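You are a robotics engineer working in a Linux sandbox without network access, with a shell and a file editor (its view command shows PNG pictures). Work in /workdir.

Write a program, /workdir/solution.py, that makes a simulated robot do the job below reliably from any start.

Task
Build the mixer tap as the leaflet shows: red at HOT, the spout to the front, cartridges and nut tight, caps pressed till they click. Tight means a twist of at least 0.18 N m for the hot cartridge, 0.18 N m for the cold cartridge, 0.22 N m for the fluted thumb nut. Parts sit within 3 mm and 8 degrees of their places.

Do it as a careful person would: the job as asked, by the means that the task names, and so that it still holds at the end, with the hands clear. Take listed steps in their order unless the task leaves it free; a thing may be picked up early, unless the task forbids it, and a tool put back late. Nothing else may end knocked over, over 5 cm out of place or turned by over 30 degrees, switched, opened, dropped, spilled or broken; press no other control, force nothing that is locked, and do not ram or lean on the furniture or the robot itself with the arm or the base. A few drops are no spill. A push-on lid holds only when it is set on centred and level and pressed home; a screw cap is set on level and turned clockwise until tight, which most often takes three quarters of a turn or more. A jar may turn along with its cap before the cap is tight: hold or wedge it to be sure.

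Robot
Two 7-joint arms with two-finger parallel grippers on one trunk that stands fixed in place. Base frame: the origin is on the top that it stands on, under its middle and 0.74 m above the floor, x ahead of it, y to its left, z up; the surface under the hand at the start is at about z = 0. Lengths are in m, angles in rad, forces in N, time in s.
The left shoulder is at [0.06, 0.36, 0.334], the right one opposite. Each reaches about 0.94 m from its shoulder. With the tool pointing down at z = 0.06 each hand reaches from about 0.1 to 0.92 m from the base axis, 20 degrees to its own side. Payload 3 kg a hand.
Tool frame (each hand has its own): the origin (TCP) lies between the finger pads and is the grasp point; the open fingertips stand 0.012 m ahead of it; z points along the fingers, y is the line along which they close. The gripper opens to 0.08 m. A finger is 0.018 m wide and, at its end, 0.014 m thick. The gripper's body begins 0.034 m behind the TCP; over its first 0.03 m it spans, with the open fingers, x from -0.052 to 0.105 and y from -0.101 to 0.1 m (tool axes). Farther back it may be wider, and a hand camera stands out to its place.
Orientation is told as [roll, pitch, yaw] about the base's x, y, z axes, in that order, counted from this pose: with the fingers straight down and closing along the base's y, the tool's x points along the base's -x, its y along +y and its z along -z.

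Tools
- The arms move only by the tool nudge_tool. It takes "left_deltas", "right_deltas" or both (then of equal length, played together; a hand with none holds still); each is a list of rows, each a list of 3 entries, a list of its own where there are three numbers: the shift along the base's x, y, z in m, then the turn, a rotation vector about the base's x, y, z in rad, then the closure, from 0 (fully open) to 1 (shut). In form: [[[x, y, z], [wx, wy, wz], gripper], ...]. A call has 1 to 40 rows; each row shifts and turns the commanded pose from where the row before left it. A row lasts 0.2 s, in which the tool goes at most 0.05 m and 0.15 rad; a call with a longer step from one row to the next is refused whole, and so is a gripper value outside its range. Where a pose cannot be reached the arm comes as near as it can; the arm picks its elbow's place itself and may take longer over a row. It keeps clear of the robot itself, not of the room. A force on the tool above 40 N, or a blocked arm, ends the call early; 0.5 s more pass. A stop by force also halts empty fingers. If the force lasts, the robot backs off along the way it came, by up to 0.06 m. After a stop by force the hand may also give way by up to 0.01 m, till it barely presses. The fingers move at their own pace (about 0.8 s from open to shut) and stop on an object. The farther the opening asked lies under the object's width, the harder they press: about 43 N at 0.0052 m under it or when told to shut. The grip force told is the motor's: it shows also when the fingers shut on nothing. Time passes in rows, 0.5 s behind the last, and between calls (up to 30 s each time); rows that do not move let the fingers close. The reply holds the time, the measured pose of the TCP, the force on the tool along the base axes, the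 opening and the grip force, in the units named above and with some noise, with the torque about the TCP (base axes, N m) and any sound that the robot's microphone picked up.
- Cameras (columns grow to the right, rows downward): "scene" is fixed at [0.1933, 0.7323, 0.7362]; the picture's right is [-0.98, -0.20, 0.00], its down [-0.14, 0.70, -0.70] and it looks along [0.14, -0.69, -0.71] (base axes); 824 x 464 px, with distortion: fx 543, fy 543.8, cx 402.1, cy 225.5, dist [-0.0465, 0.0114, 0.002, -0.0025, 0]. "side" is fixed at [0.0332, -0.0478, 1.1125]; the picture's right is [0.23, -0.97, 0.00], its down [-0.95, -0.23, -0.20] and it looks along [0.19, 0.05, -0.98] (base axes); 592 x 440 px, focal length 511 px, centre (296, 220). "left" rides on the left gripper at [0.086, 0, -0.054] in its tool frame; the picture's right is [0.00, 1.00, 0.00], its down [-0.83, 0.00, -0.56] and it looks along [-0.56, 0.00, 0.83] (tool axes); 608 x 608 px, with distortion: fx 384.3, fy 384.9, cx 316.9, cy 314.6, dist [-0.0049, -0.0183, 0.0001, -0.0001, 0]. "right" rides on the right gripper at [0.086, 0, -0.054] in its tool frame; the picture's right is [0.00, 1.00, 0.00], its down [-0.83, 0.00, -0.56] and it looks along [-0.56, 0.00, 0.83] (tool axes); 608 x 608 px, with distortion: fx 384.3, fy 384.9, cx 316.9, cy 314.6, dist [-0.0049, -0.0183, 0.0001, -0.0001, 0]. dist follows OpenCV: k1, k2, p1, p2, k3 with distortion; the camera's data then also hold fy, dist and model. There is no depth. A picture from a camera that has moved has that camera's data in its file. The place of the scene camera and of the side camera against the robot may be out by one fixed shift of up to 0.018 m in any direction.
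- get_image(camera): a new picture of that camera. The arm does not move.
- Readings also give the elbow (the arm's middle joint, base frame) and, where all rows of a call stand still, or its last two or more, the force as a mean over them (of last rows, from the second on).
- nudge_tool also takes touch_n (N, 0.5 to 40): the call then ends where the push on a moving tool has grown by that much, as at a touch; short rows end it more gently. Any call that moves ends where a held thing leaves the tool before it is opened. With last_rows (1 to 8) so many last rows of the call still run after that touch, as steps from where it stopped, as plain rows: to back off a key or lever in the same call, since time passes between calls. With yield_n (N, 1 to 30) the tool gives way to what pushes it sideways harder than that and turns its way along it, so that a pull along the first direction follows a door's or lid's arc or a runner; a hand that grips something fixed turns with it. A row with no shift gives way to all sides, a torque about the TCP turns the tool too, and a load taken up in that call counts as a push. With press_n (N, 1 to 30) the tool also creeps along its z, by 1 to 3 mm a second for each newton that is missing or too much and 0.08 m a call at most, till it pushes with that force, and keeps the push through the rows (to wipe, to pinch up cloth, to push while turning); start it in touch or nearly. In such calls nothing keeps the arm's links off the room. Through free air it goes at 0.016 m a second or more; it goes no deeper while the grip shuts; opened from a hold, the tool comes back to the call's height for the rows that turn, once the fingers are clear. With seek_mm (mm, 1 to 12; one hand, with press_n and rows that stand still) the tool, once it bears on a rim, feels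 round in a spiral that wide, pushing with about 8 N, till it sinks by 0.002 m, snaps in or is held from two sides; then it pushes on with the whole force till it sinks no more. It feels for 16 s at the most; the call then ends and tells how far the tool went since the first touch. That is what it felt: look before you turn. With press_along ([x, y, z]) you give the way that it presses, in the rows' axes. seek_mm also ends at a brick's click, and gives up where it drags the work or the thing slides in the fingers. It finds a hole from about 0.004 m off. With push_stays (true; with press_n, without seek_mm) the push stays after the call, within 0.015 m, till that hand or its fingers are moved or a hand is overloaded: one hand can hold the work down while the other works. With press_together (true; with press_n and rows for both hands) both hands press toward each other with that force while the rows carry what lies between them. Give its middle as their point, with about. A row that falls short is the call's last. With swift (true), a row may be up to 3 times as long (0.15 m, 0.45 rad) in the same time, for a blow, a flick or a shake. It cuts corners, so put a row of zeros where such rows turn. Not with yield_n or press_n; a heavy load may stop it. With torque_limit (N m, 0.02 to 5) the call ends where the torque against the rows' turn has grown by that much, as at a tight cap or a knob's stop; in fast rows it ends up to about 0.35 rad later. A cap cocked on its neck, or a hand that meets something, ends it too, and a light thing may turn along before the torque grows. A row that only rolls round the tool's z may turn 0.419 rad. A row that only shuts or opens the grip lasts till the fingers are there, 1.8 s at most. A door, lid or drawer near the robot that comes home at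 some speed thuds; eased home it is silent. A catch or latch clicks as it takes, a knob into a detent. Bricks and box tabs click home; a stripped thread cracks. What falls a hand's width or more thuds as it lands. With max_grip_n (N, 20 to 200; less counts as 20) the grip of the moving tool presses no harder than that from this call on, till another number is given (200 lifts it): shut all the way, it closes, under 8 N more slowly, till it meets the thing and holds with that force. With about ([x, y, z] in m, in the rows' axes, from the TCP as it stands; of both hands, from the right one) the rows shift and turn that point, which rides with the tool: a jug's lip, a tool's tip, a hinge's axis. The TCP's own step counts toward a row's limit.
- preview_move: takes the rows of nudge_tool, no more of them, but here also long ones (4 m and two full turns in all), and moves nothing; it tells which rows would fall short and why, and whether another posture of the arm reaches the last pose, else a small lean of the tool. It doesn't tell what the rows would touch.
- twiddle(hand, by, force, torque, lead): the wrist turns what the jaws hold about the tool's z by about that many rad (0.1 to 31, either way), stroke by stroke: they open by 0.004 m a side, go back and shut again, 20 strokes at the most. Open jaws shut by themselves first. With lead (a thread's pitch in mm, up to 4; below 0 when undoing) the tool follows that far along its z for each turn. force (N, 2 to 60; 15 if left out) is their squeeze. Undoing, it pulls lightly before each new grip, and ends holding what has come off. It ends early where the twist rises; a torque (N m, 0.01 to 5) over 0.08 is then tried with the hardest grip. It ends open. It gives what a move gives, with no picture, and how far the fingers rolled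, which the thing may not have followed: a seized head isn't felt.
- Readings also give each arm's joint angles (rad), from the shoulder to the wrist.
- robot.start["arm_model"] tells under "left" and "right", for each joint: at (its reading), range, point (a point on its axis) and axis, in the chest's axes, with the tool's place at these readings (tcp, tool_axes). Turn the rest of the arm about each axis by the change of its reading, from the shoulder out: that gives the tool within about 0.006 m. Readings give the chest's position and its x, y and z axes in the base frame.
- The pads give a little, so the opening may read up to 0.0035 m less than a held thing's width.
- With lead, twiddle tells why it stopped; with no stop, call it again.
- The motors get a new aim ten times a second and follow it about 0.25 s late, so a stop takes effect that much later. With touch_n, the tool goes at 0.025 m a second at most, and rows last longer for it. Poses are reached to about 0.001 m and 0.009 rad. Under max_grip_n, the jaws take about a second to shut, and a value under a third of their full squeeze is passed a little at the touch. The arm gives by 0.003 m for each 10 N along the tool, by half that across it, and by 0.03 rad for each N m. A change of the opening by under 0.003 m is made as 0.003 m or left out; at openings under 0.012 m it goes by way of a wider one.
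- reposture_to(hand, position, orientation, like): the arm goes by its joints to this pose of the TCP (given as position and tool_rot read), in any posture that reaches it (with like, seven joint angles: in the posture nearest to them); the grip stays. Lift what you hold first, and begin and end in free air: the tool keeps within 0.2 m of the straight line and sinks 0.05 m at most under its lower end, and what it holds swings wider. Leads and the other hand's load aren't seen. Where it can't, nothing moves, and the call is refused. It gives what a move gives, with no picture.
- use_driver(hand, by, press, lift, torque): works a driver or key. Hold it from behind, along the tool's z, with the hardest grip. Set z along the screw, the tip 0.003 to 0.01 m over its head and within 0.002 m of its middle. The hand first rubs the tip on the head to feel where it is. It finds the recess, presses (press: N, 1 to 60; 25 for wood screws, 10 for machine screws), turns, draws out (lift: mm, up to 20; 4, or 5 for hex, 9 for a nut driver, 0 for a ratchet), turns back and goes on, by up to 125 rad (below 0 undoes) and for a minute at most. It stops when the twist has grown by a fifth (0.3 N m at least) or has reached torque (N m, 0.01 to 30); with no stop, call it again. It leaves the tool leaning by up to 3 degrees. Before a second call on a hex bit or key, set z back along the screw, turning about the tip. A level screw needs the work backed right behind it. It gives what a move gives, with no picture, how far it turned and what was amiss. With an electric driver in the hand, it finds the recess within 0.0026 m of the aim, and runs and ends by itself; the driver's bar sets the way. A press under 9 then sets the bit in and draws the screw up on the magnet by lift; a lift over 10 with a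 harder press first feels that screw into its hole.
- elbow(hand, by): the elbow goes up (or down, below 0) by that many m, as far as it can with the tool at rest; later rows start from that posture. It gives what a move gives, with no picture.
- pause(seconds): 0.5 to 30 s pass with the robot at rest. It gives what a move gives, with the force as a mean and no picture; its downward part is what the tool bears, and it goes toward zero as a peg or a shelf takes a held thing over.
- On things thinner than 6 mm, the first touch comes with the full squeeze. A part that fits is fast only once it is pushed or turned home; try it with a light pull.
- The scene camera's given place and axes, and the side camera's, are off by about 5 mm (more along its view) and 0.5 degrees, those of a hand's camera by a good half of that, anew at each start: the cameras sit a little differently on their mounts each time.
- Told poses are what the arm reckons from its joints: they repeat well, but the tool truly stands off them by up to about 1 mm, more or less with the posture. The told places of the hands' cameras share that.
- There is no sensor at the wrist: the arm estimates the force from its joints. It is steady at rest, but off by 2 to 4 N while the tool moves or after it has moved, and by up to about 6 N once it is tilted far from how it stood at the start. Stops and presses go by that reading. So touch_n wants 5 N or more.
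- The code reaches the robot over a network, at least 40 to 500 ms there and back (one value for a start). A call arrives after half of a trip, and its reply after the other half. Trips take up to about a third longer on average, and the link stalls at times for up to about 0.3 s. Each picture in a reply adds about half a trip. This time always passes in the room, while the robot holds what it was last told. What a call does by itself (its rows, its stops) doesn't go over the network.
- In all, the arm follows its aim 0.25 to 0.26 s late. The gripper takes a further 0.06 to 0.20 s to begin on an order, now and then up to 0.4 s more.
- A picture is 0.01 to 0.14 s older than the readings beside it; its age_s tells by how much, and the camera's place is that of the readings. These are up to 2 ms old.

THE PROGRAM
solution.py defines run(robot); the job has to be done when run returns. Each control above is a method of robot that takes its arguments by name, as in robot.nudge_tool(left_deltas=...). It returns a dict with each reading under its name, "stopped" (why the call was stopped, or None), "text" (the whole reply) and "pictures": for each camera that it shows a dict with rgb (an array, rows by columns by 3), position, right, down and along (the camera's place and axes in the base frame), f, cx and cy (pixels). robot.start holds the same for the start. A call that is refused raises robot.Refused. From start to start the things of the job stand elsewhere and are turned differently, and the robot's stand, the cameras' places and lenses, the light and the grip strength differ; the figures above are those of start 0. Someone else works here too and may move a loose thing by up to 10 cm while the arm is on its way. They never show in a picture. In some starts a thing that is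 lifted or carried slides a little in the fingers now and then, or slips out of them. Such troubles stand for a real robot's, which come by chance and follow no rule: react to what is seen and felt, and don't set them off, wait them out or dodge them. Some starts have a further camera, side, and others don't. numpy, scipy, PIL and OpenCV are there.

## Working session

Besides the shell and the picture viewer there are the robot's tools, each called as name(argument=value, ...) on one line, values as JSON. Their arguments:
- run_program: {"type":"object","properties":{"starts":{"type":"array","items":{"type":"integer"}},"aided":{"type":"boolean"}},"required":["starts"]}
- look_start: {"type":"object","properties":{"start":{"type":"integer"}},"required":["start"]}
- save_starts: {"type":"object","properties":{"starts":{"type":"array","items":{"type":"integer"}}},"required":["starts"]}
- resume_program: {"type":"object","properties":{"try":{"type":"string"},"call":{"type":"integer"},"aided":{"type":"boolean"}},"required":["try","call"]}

Start 0 reads:
time_s: 0.0
left_position: [0.5111, 0.352, 0.2774]
left_tool_rot: [0.0, 0.0, -0.002]
left_force: [0.0, 0.0, 0.0]
left_ft_torque: [0.0, 0.0, 0.0]
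left_width: 0.0801
left_grip_force: 0.1
left_joint angles: [-0.005, -0.218, 0.023, 2.466, 0.007, 0.894, 0.012]
left_elbow: [0.072, 0.3582, 0.6599]
right_position: [0.5735, -0.1241, 0.3586]
right_tool_rot: [0.0, 0.0, 0.002]
right_force: [0.0, 0.0, 0.0]
right_ft_torque: [0.0, 0.0, 0.0]
right_width: 0.0801
right_grip_force: 0.0
right_joint angles: [0.349, 0.033, 0.082, 1.958, -0.002, 1.15, 0.431]
right_elbow: [0.1451, -0.322, 0.6471]
chest position: [0.0001, -0.0001, 0.3339]
chest axes: [[1.0, 0.0, 0.0], [0.0, 1.0, 0.0], [0.0, 0.0, 1.0]]
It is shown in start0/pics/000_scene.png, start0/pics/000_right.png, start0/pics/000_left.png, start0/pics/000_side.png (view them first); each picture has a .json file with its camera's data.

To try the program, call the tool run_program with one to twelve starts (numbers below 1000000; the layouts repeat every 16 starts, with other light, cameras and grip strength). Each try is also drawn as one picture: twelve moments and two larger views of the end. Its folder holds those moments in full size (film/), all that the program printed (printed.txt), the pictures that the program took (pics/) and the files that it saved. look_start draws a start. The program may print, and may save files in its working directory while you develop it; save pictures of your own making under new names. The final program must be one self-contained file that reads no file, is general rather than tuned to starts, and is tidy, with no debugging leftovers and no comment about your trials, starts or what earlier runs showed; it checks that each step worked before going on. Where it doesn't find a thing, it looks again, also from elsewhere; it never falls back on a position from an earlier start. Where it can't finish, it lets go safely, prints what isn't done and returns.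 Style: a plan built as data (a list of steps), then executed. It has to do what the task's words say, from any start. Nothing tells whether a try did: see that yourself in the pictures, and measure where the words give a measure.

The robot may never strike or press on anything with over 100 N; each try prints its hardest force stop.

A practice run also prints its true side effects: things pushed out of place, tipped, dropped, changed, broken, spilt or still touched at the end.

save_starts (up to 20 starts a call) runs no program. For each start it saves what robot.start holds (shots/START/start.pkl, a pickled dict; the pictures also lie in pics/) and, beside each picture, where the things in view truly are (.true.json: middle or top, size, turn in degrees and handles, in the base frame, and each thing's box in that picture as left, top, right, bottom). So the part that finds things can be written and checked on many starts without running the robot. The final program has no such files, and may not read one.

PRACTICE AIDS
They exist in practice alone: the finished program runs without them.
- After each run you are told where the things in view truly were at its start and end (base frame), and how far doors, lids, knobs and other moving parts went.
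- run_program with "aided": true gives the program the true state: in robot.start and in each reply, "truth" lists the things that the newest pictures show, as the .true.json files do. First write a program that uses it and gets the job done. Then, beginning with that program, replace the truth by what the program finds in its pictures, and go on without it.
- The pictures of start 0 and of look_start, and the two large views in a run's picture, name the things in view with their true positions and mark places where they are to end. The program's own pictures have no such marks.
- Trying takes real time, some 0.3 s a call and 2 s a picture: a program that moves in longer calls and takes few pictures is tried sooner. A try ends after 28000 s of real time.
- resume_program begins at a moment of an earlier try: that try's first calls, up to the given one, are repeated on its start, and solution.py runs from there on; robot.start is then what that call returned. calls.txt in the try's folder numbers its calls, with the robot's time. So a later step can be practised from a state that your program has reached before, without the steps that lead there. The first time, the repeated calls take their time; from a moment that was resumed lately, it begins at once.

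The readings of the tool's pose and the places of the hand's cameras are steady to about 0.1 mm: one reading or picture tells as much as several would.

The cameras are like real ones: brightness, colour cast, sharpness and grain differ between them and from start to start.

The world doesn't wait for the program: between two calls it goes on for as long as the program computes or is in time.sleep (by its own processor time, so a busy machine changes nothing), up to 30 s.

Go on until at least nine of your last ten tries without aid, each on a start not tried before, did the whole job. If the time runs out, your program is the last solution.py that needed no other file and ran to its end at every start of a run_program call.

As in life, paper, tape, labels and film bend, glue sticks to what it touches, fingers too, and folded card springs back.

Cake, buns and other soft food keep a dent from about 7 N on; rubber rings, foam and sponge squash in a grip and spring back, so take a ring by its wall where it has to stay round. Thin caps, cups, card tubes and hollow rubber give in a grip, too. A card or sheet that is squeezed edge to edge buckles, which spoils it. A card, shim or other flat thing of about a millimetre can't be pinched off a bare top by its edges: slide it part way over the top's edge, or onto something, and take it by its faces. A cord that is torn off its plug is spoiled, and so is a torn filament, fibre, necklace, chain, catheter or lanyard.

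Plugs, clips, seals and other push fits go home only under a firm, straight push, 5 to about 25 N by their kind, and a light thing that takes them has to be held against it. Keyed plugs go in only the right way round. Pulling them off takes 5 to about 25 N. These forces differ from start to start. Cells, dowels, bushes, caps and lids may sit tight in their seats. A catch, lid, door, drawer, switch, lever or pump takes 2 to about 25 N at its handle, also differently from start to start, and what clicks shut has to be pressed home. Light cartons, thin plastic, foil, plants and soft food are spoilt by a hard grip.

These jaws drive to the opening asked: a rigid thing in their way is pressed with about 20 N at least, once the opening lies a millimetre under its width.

```bash
cd /workdir; ls -laR . | head -50; for f in start0/pics/*.json; do echo $f; cat $f; echo; done; nproc; free -g; python3 -c "import cv2, scipy, numpy; print(cv2.__version__, scipy.__version__, numpy.__version__)"; python3 --version; pip list 2>/dev/null
```

```text
.:
total 16
drwxr-xr-x  4 agent agent 4096 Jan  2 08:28 .
drwxr-xr-x 22 root  root  4096 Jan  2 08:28 ..
drwxr-xr-x  2 agent agent 4096 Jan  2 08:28 pics
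drwxr-xr-x  3 agent agent 4096 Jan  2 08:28 start0

./pics:
total 8
drwxr-xr-x 2 agent agent 4096 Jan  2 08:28 .
drwxr-xr-x 4 agent agent 4096 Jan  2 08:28 ..

./start0:
total 12
drwxr-xr-x 3 agent agent 4096 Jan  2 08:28 .
drwxr-xr-x 4 agent agent 4096 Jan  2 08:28 ..
drwxr-xr-x 2 agent agent 4096 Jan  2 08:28 pics

./start0/pics:
total 1836
drwxr-xr-x 2 agent agent   4096 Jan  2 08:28 .
drwxr-xr-x 3 agent agent   4096 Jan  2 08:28 ..
-rw-r--r-- 1 agent agent    276 Jan  1  1970 000_left.json
-rw-r--r-- 1 agent agent 409126 Jan  1  1970 000_left.png
-rw-r--r-- 1 agent agent    274 Jan  1  1970 000_right.json
-rw-r--r-- 1 agent agent 530402 Jan  1  1970 000_right.png
-rw-r--r-- 1 agent agent    276 Jan  1  1970 000_scene.json
-rw-r--r-- 1 agent agent 506038 Jan  1  1970 000_scene.png
-rw-r--r-- 1 agent agent    198 Jan  1  1970 000_side.json
-rw-r--r-- 1 agent agent 404149 Jan  1  1970 000_side.png
start0/pics/000_left.json
{"position": [0.4251, 0.3524, 0.3317], "right": [0.0015, 1.0, 0.0003], "down": [0.8257, -0.0014, 0.5641], "along": [0.5641, -0.0005, -0.8258], "f": 384.3, "cx": 316.9, "cy": 314.6, "fy": 384.9, "dist": [-0.0049, -0.0183, 0.0001, -0.0001, 0], "model": "radial", "age_s": 0.084}
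start0/pics/000_right.json
{"position": [0.487, -0.1251, 0.4122], "right": [-0.0007, 1.0, 0.0007], "down": [0.8266, 0.0002, 0.5628], "along": [0.5628, 0.001, -0.8266], "f": 384.3, "cx": 316.9, "cy": 314.6, "fy": 384.9, "dist": [-0.0049, -0.0183, 0.0001, -0.0001, 0], "model": "radial", "age_s": 0.105}
start0/pics/000_scene.json
{"position": [0.1933, 0.7323, 0.7362], "right": [-0.9797, -0.2002, 0.0], "down": [-0.1425, 0.6972, -0.7025], "along": [0.1407, -0.6883, -0.7116], "f": 543.0, "cx": 402.1, "cy": 225.5, "fy": 543.8, "dist": [-0.0465, 0.0114, 0.002, -0.0025, 0], "model": "radial", "age_s": 0.11}
start0/pics/000_side.json
{"position": [0.0332, -0.0478, 1.1125], "right": [0.2307, -0.973, 0.0], "down": [-0.9541, -0.2262, -0.1964], "along": [0.1911, 0.0453, -0.9805], "f": 511.0, "cx": 296.0, "cy": 220.0, "age_s": 0.095}
2
               total        used        free      shared  buff/cache   available
Mem:               3           0           3           0           0           3
Swap:              0           0           0
4.12.0 1.16.1 2.3.5
Python 3.13.15
```

View /workdir/start0/pics/000_scene.png

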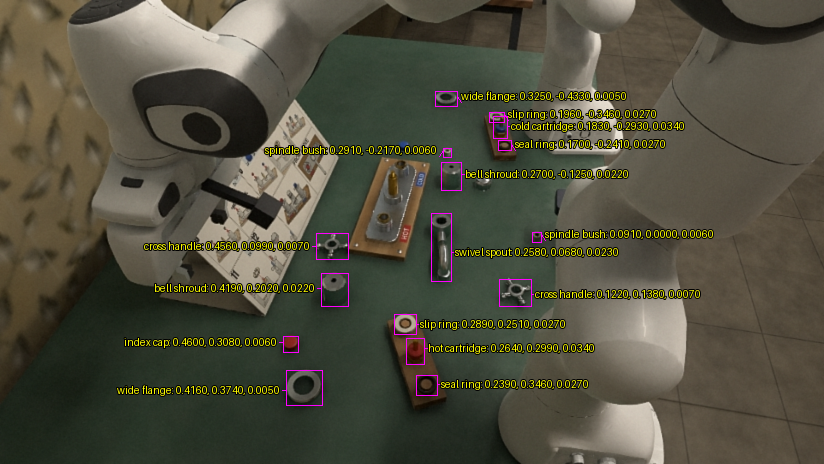

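View /workdir/start0/pics/000_right.png

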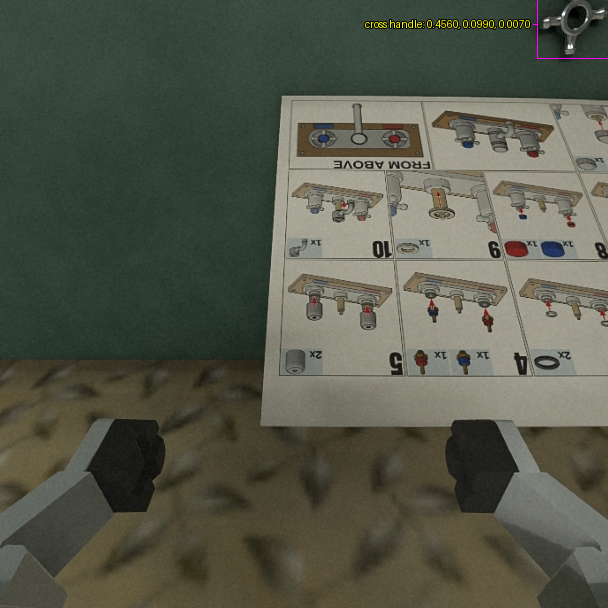

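View /workdir/start0/pics/000_left.png

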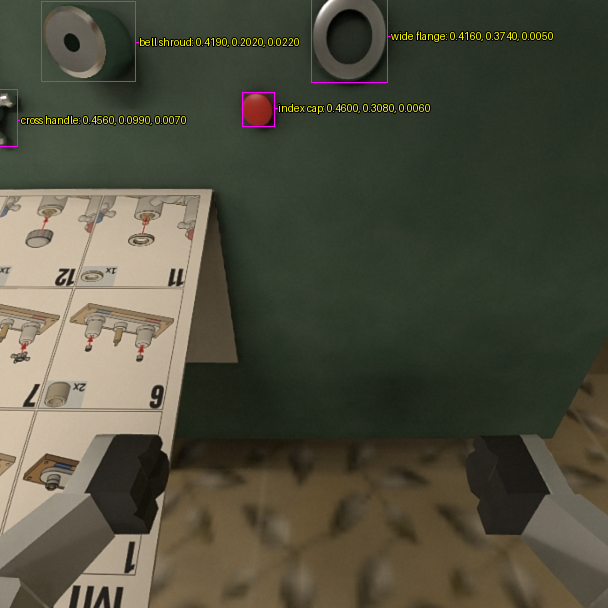

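View /workdir/start0/pics/000_side.png

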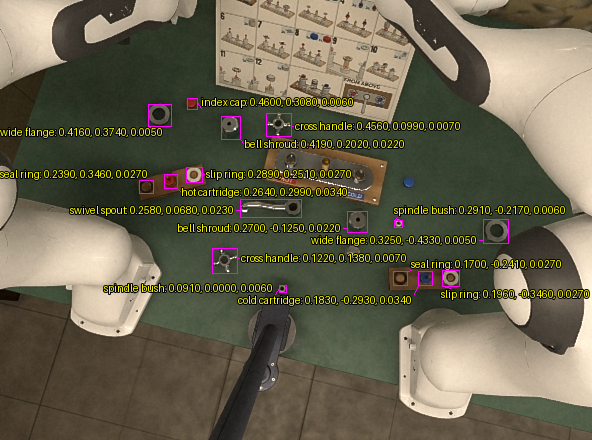

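save_starts(starts=[0,1,2,3,4,5,6,7,8,9,10,11,12,13,14,15])

```text
shots/0: start.pkl, pics/000_scene.true.json, pics/000_right.true.json, pics/000_left.true.json, pics/000_side.true.json
shots/1: start.pkl, pics/000_scene.true.json, pics/000_right.true.json, pics/000_left.true.json, pics/000_side.true.json
shots/2: start.pkl, pics/000_scene.true.json, pics/000_right.true.json, pics/000_left.true.json, pics/000_side.true.json
shots/3: start.pkl, pics/000_scene.true.json, pics/000_right.true.json, pics/000_left.true.json, pics/000_side.true.json
shots/4: start.pkl, pics/000_scene.true.json, pics/000_right.true.json, pics/000_left.true.json, pics/000_side.true.json
shots/5: start.pkl, pics/000_scene.true.json, pics/000_right.true.json, pics/000_left.true.json, pics/000_side.true.json
shots/6: start.pkl, pics/000_scene.true.json, pics/000_right.true.json, pics/000_left.true.json, pics/000_side.true.json
shots/7: start.pkl, pics/000_scene.true.json, pics/000_right.true.json, pics/000_left.true.json, pics/000_side.true.json
shots/8: start.pkl, pics/000_scene.true.json, pics/000_right.true.json, pics/000_left.true.json, pics/000_side.true.json
shots/9: start.pkl, pics/000_scene.true.json, pics/000_right.true.json, pics/000_left.true.json, pics/000_side.true.json
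shots/10: start.pkl, pics/000_scene.true.json, pics/000_right.true.json, pics/000_left.true.json, pics/000_side.true.json
shots/11: start.pkl, pics/000_scene.true.json, pics/000_right.true.json, pics/000_left.true.json, pics/000_side.true.json
shots/12: start.pkl, pics/000_scene.true.json, pics/000_right.true.json, pics/000_left.true.json, pics/000_side.true.json
shots/13: start.pkl, pics/000_scene.true.json, pics/000_right.true.json, pics/000_left.true.json, pics/000_side.true.json
shots/14: start.pkl, pics/000_scene.true.json, pics/000_right.true.json, pics/000_left.true.json, pics/000_side.true.json
shots/15: start.pkl, pics/000_scene.true.json, pics/000_right.true.json, pics/000_left.true.json, pics/000_side.true.json
```

```bash
cd /workdir; ls -R shots/0; cat shots/0/pics/000_side.true.json; echo; cat shots/0/pics/000_scene.true.json; python3 -c "
import pickle
d=pickle.load(open('shots/0/start.pkl','rb'))
for k,v in d.items():
    if k=='pictures':
        for c,p in v.items(): print(c,{a:(b if a!='rgb' else b.shape) for a,b in p.items()})
    else: print(k,v)
"; ls shots/*/pics/*.png
```

```text
shots/0:
pics
start.pkl

shots/0/pics:
000_left.json
000_left.png
000_left.true.json
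000_right.json
000_right.png
000_right.true.json
000_scene.json
000_scene.png
000_scene.true.json
000_side.json
000_side.png
000_side.true.json
{"time_s": 0.0, "things": [{"name": "wide flange", "centre": [0.416, 0.374, 0.005], "size": [0.052, 0.052, 0.01], "yaw": -162.0, "tilt": 0, "foot_top_z": [0.0, 0.01], "box": [148, 104, 171, 126]}, {"name": "seal ring", "centre": [0.239, 0.346, 0.027], "size": [0.03, 0.03, 0.005], "yaw": -62.0, "tilt": 0, "foot_top_z": [0.024, 0.029], "box": [139, 180, 153, 193]}, {"name": "bell shroud", "centre": [0.419, 0.202, 0.022], "size": [0.041, 0.041, 0.043], "yaw": -146.0, "tilt": 0, "foot_top_z": [0.0, 0.043], "box": [221, 116, 240, 139]}, {"name": "spindle bush", "centre": [0.091, 0.0, 0.006], "size": [0.015, 0.015, 0.012], "yaw": 59.0, "tilt": 0, "foot_top_z": [0.0, 0.013], "box": [279, 285, 286, 292]}, {"name": "cross handle", "centre": [0.122, 0.138, 0.007], "size": [0.057, 0.057, 0.014], "yaw": 32.0, "tilt": 0, "foot_top_z": [0.0, 0.014], "box": [212, 248, 237, 273]}, {"name": "slip ring", "centre": [0.289, 0.251, 0.027], "size": [0.034, 0.034, 0.005], "yaw": -62.0, "tilt": 0, "foot_top_z": [0.024, 0.029], "box": [186, 167, 202, 182]}, {"name": "wide flange", "centre": [0.325, -0.433, 0.005], "size": [0.052, 0.052, 0.01], "yaw": 21.0, "tilt": 0, "foot_top_z": [0.0, 0.01], "box": [483, 219, 508, 243]}, {"name": "seal ring", "centre": [0.17, -0.241, 0.027], "size": [0.03, 0.03, 0.005], "yaw": -76.0, "tilt": 0, "foot_top_z": [0.024, 0.029], "box": [393, 271, 407, 285]}, {"name": "bell shroud", "centre": [0.27, -0.125, 0.022], "size": [0.041, 0.041, 0.043], "yaw": -177.0, "tilt": 0, "foot_top_z": [0.0, 0.043], "box": [347, 211, 367, 232]}, {"name": "spindle bush", "centre": [0.291, -0.217, 0.006], "size": [0.015, 0.015, 0.012], "yaw": -59.0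, "tilt": 0, "foot_top_z": [0.0, 0.013], "box": [394, 220, 402, 227]}, {"name": "cross handle", "centre": [0.456, 0.099, 0.007], "size": [0.057, 0.057, 0.014], "yaw": -169.0, "tilt": 0, "foot_top_z": [0.0, 0.014], "box": [266, 113, 291, 136]}, {"name": "slip ring", "centre": [0.196, -0.346, 0.027], "size": [0.034, 0.034, 0.005], "yaw": -76.0, "tilt": 0, "foot_top_z": [0.024, 0.029], "box": [442, 270, 459, 286]}, {"name": "swivel spout", "centre": [0.258, 0.068, 0.023], "size": [0.036, 0.136, 0.046], "yaw": -168.0, "tilt": 0, "foot_top_z": [0.0, 0.046], "box": [240, 199, 301, 217]}, {"name": "hot cartridge", "centre": [0.264, 0.299, 0.034], "size": [0.029, 0.025, 0.056], "yaw": -62.0, "tilt": 0, "foot_top_z": [0.006, 0.063], "box": [164, 174, 177, 188]}, {"name": "index cap", "centre": [0.46, 0.308, 0.006], "size": [0.022, 0.022, 0.012], "yaw": -88.0, "tilt": 0, "foot_top_z": [0.0, 0.012], "box": [187, 98, 197, 109]}, {"name": "cold cartridge", "centre": [0.183, -0.293, 0.034], "size": [0.029, 0.025, 0.056], "yaw": -76.0, "tilt": 0, "foot_top_z": [0.006, 0.063], "box": [418, 271, 432, 285]}]}
{"time_s": 0.0, "things": [{"name": "wide flange", "centre": [0.416, 0.374, 0.005], "size": [0.052, 0.052, 0.01], "yaw": -162.0, "tilt": 0, "foot_top_z": [0.0, 0.01], "box": [286, 370, 322, 405]}, {"name": "seal ring", "centre": [0.239, 0.346, 0.027], "size": [0.03, 0.03, 0.005], "yaw": -62.0, "tilt": 0, "foot_top_z": [0.024, 0.029], "box": [416, 375, 437, 395]}, {"name": "bell shroud", "centre": [0.419, 0.202, 0.022], "size": [0.041, 0.041, 0.043], "yaw": -146.0, "tilt": 0, "foot_top_z": [0.0, 0.043], "box": [321, 273, 348, 306]}, {"name": "spindle bush", "centre": [0.091, 0.0, 0.006], "size": [0.015, 0.015, 0.012], "yaw": 59.0, "tilt": 0, "foot_top_z": [0.0, 0.013], "box": [532, 232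, 541, 242]}, {"name": "cross handle", "centre": [0.122, 0.138, 0.007], "size": [0.057, 0.057, 0.014], "yaw": 32.0, "tilt": 0, "foot_top_z": [0.0, 0.014], "box": [499, 279, 531, 306]}, {"name": "slip ring", "centre": [0.289, 0.251, 0.027], "size": [0.034, 0.034, 0.005], "yaw": -62.0, "tilt": 0, "foot_top_z": [0.024, 0.029], "box": [394, 314, 416, 334]}, {"name": "wide flange", "centre": [0.325, -0.433, 0.005], "size": [0.052, 0.052, 0.01], "yaw": 21.0, "tilt": 0, "foot_top_z": [0.0, 0.01], "box": [435, 91, 457, 106]}, {"name": "seal ring", "centre": [0.17, -0.241, 0.027], "size": [0.03, 0.03, 0.005], "yaw": -76.0, "tilt": 0, "foot_top_z": [0.024, 0.029], "box": [498, 140, 511, 150]}, {"name": "bell shroud", "centre": [0.27, -0.125, 0.022], "size": [0.041, 0.041, 0.043], "yaw": -177.0, "tilt": 0, "foot_top_z": [0.0, 0.043], "box": [441, 162, 461, 190]}, {"name": "spindle bush", "centre": [0.291, -0.217, 0.006], "size": [0.015, 0.015, 0.012], "yaw": -59.0, "tilt": 0, "foot_top_z": [0.0, 0.013], "box": [443, 148, 451, 157]}, {"name": "cross handle", "centre": [0.456, 0.099, 0.007], "size": [0.057, 0.057, 0.014], "yaw": -169.0, "tilt": 0, "foot_top_z": [0.0, 0.014], "box": [316, 233, 348, 259]}, {"name": "slip ring", "centre": [0.196, -0.346, 0.027], "size": [0.034, 0.034, 0.005], "yaw": -76.0, "tilt": 0, "foot_top_z": [0.024, 0.029], "box": [489, 112, 504, 122]}, {"name": "swivel spout", "centre": [0.258, 0.068, 0.023], "size": [0.036, 0.136, 0.046], "yaw": -168.0, "tilt": 0, "foot_top_z": [0.0, 0.046], "box": [431, 213, 451, 281]}, {"name": "hot cartridge", "centre": [0.264, 0.299, 0.034], "size": [0.029, 0.025, 0.056], "yaw": -62.0, "tilt": 0, "foot_top_z": [0.006, 0.063], "box": [406, 338, 424, 364]}, {"name": "index cap", "centre": [0.46, 0.308, 0.006], "size": [0.022,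 0.022, 0.012], "yaw": -88.0, "tilt": 0, "foot_top_z": [0.0, 0.012], "box": [283, 336, 298, 352]}, {"name": "cold cartridge", "centre": [0.183, -0.293, 0.034], "size": [0.029, 0.025, 0.056], "yaw": -76.0, "tilt": 0, "foot_top_z": [0.006, 0.063], "box": [493, 116, 507, 138]}]}stopped None
text time_s: 0.0
left_position: [0.5111, 0.352, 0.2774]
left_tool_rot: [0.0, 0.0, -0.002]
left_force: [0.0, 0.0, 0.0]
left_ft_torque: [0.0, 0.0, 0.0]
left_width: 0.0801
left_grip_force: 0.1
left_joint angles: [-0.005, -0.218, 0.023, 2.466, 0.007, 0.894, 0.012]
left_elbow: [0.072, 0.3582, 0.6599]
right_position: [0.5735, -0.1241, 0.3586]
right_tool_rot: [0.0, 0.0, 0.002]
right_force: [0.0, 0.0, 0.0]
right_ft_torque: [0.0, 0.0, 0.0]
right_width: 0.0801
right_grip_force: 0.0
right_joint angles: [0.349, 0.033, 0.082, 1.958, -0.002, 1.15, 0.431]
right_elbow: [0.1451, -0.322, 0.6471]
chest position: [0.0001, -0.0001, 0.3339]
chest axes: [[1.0, 0.0, 0.0], [0.0, 1.0, 0.0], [0.0, 0.0, 1.0]]
time_s 0.0
left_position [0.5111, 0.352, 0.2774]
left_tool_rot [0.0, 0.0, -0.002]
left_force [0.0, 0.0, 0.0]
left_ft_torque [0.0, 0.0, 0.0]
left_width 0.0801
left_grip_force 0.1
left_joint angles [-0.005, -0.218, 0.023, 2.466, 0.007, 0.894, 0.012]
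left_elbow [0.072, 0.3582, 0.6599]
right_position [0.5735, -0.1241, 0.3586]
right_tool_rot [0.0, 0.0, 0.002]
right_force [0.0, 0.0, 0.0]
right_ft_torque [0.0, 0.0, 0.0]
right_width 0.0801
right_grip_force 0.0
right_joint angles [0.349, 0.033, 0.082, 1.958, -0.002, 1.15, 0.431]
right_elbow [0.1451, -0.322, 0.6471]
chest position [0.0001, -0.0001, 0.3339]
chest axes [[1.0, 0.0, 0.0], [0.0, 1.0, 0.0], [0.0, 0.0, 1.0]]
scene {'position': array([0.1933, 0.7323, 0.7362]), 'right': array([-0.9797, -0.2002,  0.    ]), 'down': array([-0.1425,  0.6972, -0.7025]), 'along': array([ 0.1407, -0.6883, -0.7116]), 'f': 543.0, 'cx': 402.1, 'cy': 225.5, 'fy': 543.8, 'dist': array([-0.0465,  0.0114,  0.002 , -0.0025,  0.    ]), 'model': 'radial', 'age_s': 0.11, 'rgb': (464, 824, 3)}
right {'position': array([ 0.487 , -0.1251,  0.4122]), 'right': array([-7.e-04,  1.e+00,  7.e-04]), 'down': array([8.266e-01, 2.000e-04, 5.628e-01]), 'along': array([ 0.5628,  0.001 , -0.8266]), 'f': 384.3, 'cx': 316.9, 'cy': 314.6, 'fy': 384.9, 'dist': array([-0.0049, -0.0183,  0.0001, -0.0001,  0.    ]), 'model': 'radial', 'age_s': 0.105, 'rgb': (608, 608, 3)}
left {'position': array([0.4251, 0.3524, 0.3317]), 'right': array([1.5e-03, 1.0e+00, 3.0e-04]), 'down': array([ 0.8257, -0.0014,  0.5641]), 'along': array([ 5.641e-01, -5.000e-04, -8.258e-01]), 'f': 384.3, 'cx': 316.9, 'cy': 314.6, 'fy': 384.9, 'dist': array([-0.0049, -0.0183,  0.0001, -0.0001,  0.    ]), 'model': 'radial', 'age_s': 0.084, 'rgb': (608, 608, 3)}
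side {'position': array([ 0.0332, -0.0478,  1.1125]), 'right': array([ 0.2307, -0.973 ,  0.    ]), 'down': array([-0.9541, -0.2262, -0.1964]), 'along': array([ 0.1911,  0.0453, -0.9805]), 'f': 511.0, 'cx': 296.0, 'cy': 220.0, 'age_s': 0.095, 'rgb': (440, 592, 3)}
arm_model {'left': {'at': [-0.00471, -0.21852, 0.02199, 2.46598, 0.00628, 0.89326, 0.01187], 'range': [[-2.86234, 2.86234], [-1.72788, 1.72788], [-2.86234, 2.86234], [0.10472, 3.03687], [-2.86234, 2.86234], [-0.57596, 3.12414], [-3.64774, 2.07694]], 'point': [[0.06, 0.36, 0.0], [0.06, 0.36, 0.0], [-0.0085, 0.3597, 0.3085], [0.072, 0.3582, 0.3264], [0.423, 0.3532, 0.1502], [0.423, 0.3532, 0.1502], [0.5111, 0.3521, 0.0433]], 'axis': [[0.0, 0.0, -1.0], [-0.0048, 1.0, 0.0], [0.2167, 0.001, -0.9762], [0.0167, 0.9999, 0.0048], [-0.7796, 0.01, 0.6263], [0.0128, 0.9999, -0.0001], [-0.0008, 0.0001, 1.0]], 'slides': [False, False, False, False, False, False, False], 'tcp': [0.5112, 0.3521, -0.0567], 'tool_axes': [[-1.0, 0.001, -0.0008], [0.001, 1.0, -0.0001], [0.0008, -0.0001, -1.0]]}, 'right': {'at': [0.34889, 0.03351, 0.08255, 1.95808, -0.00227, 1.1507, 0.43092], 'range': [[-2.86234, 2.86234], [-1.72788, 1.72788], [-2.86234, 2.86234], [0.10472, 3.03687], [-2.86234, 2.86234], [-0.57596, 3.12414], [-3.64774, 2.07694]], 'point': [[0.06, -0.36, 0.0], [0.06, -0.36, 0.0], [0.0699, -0.3564, 0.3159], [0.1448, -0.3219, 0.3131], [0.4937, -0.161, 0.2317], [0.4937, -0.161, 0.2317], [0.5736, -0.1241, 0.1246]], 'axis': [[0.0, 0.0, 1.0], [-0.3419, 0.9398, 0.0], [0.0314, 0.0114, 0.9994], [-0.4182, 0.9084, 0.0028], [0.8288, 0.3828, -0.4082], [-0.419, 0.908, 0.0007], [-0.0007, 0.0004, -1.0]], 'slides': [False, False, False, False, False, False, False], 'tcp': [0.5735, -0.1241, 0.0246], 'tool_axes': [[-1.0, -0.0015, 0.0007], [-0.0015, 1.0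, 0.0004], [-0.0007, 0.0004, -1.0]]}}
shots/0/pics/000_left.png
shots/0/pics/000_right.png
shots/0/pics/000_scene.png
shots/0/pics/000_side.png
shots/1/pics/000_left.png
shots/1/pics/000_right.png
shots/1/pics/000_scene.png
shots/1/pics/000_side.png
shots/10/pics/000_left.png
shots/10/pics/000_right.png
shots/10/pics/000_scene.png
shots/10/pics/000_side.png
shots/11/pics/000_left.png
shots/11/pics/000_right.png
shots/11/pics/000_scene.png
shots/11/pics/000_side.png
shots/12/pics/000_left.png
shots/12/pics/000_right.png
shots/12/pics/000_scene.png
shots/12/pics/000_side.png
shots/13/pics/000_left.png
shots/13/pics/000_right.png
shots/13/pics/000_scene.png
shots/13/pics/000_side.png
shots/14/pics/000_left.png
shots/14/pics/000_right.png
shots/14/pics/000_scene.png
shots/14/pics/000_side.png
shots/15/pics/000_left.png
shots/15/pics/000_right.png
shots/15/pics/000_scene.png
shots/15/pics/000_side.png
shots/2/pics/000_left.png
shots/2/pics/000_right.png
shots/2/pics/000_scene.png
shots/2/pics/000_side.png
shots/3/pics/000_left.png
shots/3/pics/000_right.png
shots/3/pics/000_scene.png
shots/3/pics/000_side.png
shots/4/pics/000_left.png
shots/4/pics/000_right.png
shots/4/pics/000_scene.png
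shots/4/pics/000_side.png
shots/5/pics/000_left.png
shots/5/pics/000_right.png
shots/5/pics/000_scene.png
shots/5/pics/000_side.png
shots/6/pics/000_left.png
shots/6/pics/000_right.png
shots/6/pics/000_scene.png
shots/6/pics/000_side.png
shots/7/pics/000_left.png
shots/7/pics/000_right.png
shots/7/pics/000_scene.png
shots/7/pics/000_side.png
shots/8/pics/000_left.png
shots/8/pics/000_right.png
shots/8/pics/000_scene.png
shots/8/pics/000_side.png
shots/9/pics/000_left.png
shots/9/pics/000_right.png
shots/9/pics/000_scene.png
shots/9/pics/000_side.png
```

```bash
cd /workdir; mkdir -p tmp; python3 -c "
from PIL import Image
for cam,(w,h),n in (('side',(592,440),3),('scene',(824,464),2)):
  per=n*3
  for k in range(0,16,per):
    im=Image.new('RGB',(w*n,h*3))
    for i in range(per):
        if k+i<16:
            im.paste(Image.open(f'shots/{k+i}/pics/000_{cam}.png').resize((w,h)),((i%n)*w,(i//n)*h))
    im.save(f'tmp/{cam}{k}.png')
"; ls tmp; python3 -c "
import pickle
for s in range(16):
    d=pickle.load(open(f'/workdir/shots/{s}/start.pkl','rb'))
    print(s,d['left_position'],d['right_position'],d['chest position'],d['left_tool_rot'],d['arm_model']['left']['point'][0],[ (c,d[c]['rgb'].shape,d[c]['position'].round(2).tolist(),d[c]['f']) for c in ('scene','side','left') if c in d], list(d.get('pictures',{}).keys()))
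"
```

```text
scene0.png
scene12.png
scene6.png
side0.png
side9.png
0 [0.5111, 0.352, 0.2774] [0.5735, -0.1241, 0.3586] [0.0001, -0.0001, 0.3339] [0.0, 0.0, -0.002] [0.06, 0.36, 0.0] [] ['scene', 'right', 'left', 'side']
1 [0.5482, 0.3568, 0.3226] [0.571, -0.1636, 0.3421] [0.0001, 0.0001, 0.3341] [0.0, 0.0, 0.0] [0.06, 0.36, 0.0] [] ['scene', 'right', 'left', 'side']
2 [0.5132, 0.2622, 0.3288] [0.5913, -0.2096, 0.291] [-0.0002, -0.0001, 0.334] [0.0, 0.0, 0.0] [0.06, 0.36, 0.0] [] ['scene', 'right', 'left', 'side']
3 [0.4896, 0.2514, 0.3799] [0.6383, -0.2305, 0.3215] [0.0, 0.0, 0.3341] [0.0, 0.0, 0.0] [0.06, 0.36, 0.0] [] ['scene', 'right', 'left', 'side']
4 [0.5556, 0.068, 0.2846] [0.5113, -0.3335, 0.2945] [-0.0, -0.0002, 0.3342] [0.0, 0.0, 0.0] [0.06, 0.36, 0.0] [] ['scene', 'right', 'left', 'side']
5 [0.3363, 0.4849, 0.3757] [0.5561, 0.0608, 0.3389] [-0.0002, -0.0, 0.3341] [0.0, 0.0, -0.001] [0.06, 0.36, 0.0] [] ['scene', 'right', 'left', 'side']
6 [0.5945, -0.0962, 0.3328] [0.3735, -0.5773, 0.2935] [-0.0001, 0.0002, 0.334] [0.0, 0.0, 0.0] [0.06, 0.36, 0.0] [] ['scene', 'right', 'left', 'side']
7 [0.5573, 0.2063, 0.3102] [0.4952, -0.1892, 0.3021] [0.0002, -0.0001, 0.334] [0.0, 0.0, 0.0] [0.06, 0.36, 0.0] [] ['scene', 'right', 'left', 'side']
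8 [0.4209, 0.3692, 0.3533] [0.557, -0.0548, 0.3582] [-0.0, 0.0001, 0.3338] [0.0, 0.0, 0.0] [0.06, 0.36, 0.0] [] ['scene', 'right', 'left', 'side']
9 [0.4736, 0.3367, 0.2999] [0.5083, -0.1554, 0.2965] [0.0001, 0.0001, 0.3339] [0.0, 0.0, 0.0] [0.06, 0.36, 0.0] [] ['scene', 'right', 'left', 'side']
10 [0.5755, 0.2686, 0.3244] [0.5436, -0.1911, 0.3855] [0.0001, -0.0001, 0.334] [0.0, 0.0, 0.0] [0.06, 0.36, 0.0] [] ['scene', 'right', 'left', 'side']
11 [0.5425, 0.0681, 0.3338] [0.4968, -0.4496, 0.2973] [-0.0001, -0.0, 0.3339] [0.001, 0.0, -0.002] [0.06, 0.36, 0.0] [] ['scene', 'right', 'left', 'side']
12 [0.394, 0.4406, 0.2996] [0.4851, 0.0005, 0.3171] [-0.0001, -0.0, 0.3339] [0.0, -0.002, 0.0] [0.06, 0.36, 0.0] [] ['scene', 'right', 'left', 'side']
13 [0.5708, -0.013, 0.3445] [0.5373, -0.4385, 0.3588] [-0.0, -0.0, 0.3341] [0.0, 0.0, 0.0] [0.06, 0.36, 0.0] [] ['scene', 'right', 'left', 'side']
14 [0.5573, 0.0571, 0.3481] [0.539, -0.4116, 0.3106] [-0.0001, -0.0001, 0.3339] [0.0, -0.002, -0.002] [0.06, 0.36, 0.0] [] ['scene', 'right', 'left', 'side']
15 [0.568, 0.2129, 0.2905] [0.5511, -0.2054, 0.3518] [0.0001, -0.0001, 0.3341] [0.0, 0.0, -0.002] [0.06, 0.36, 0.0] [] ['scene', 'right', 'left', 'side']
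```

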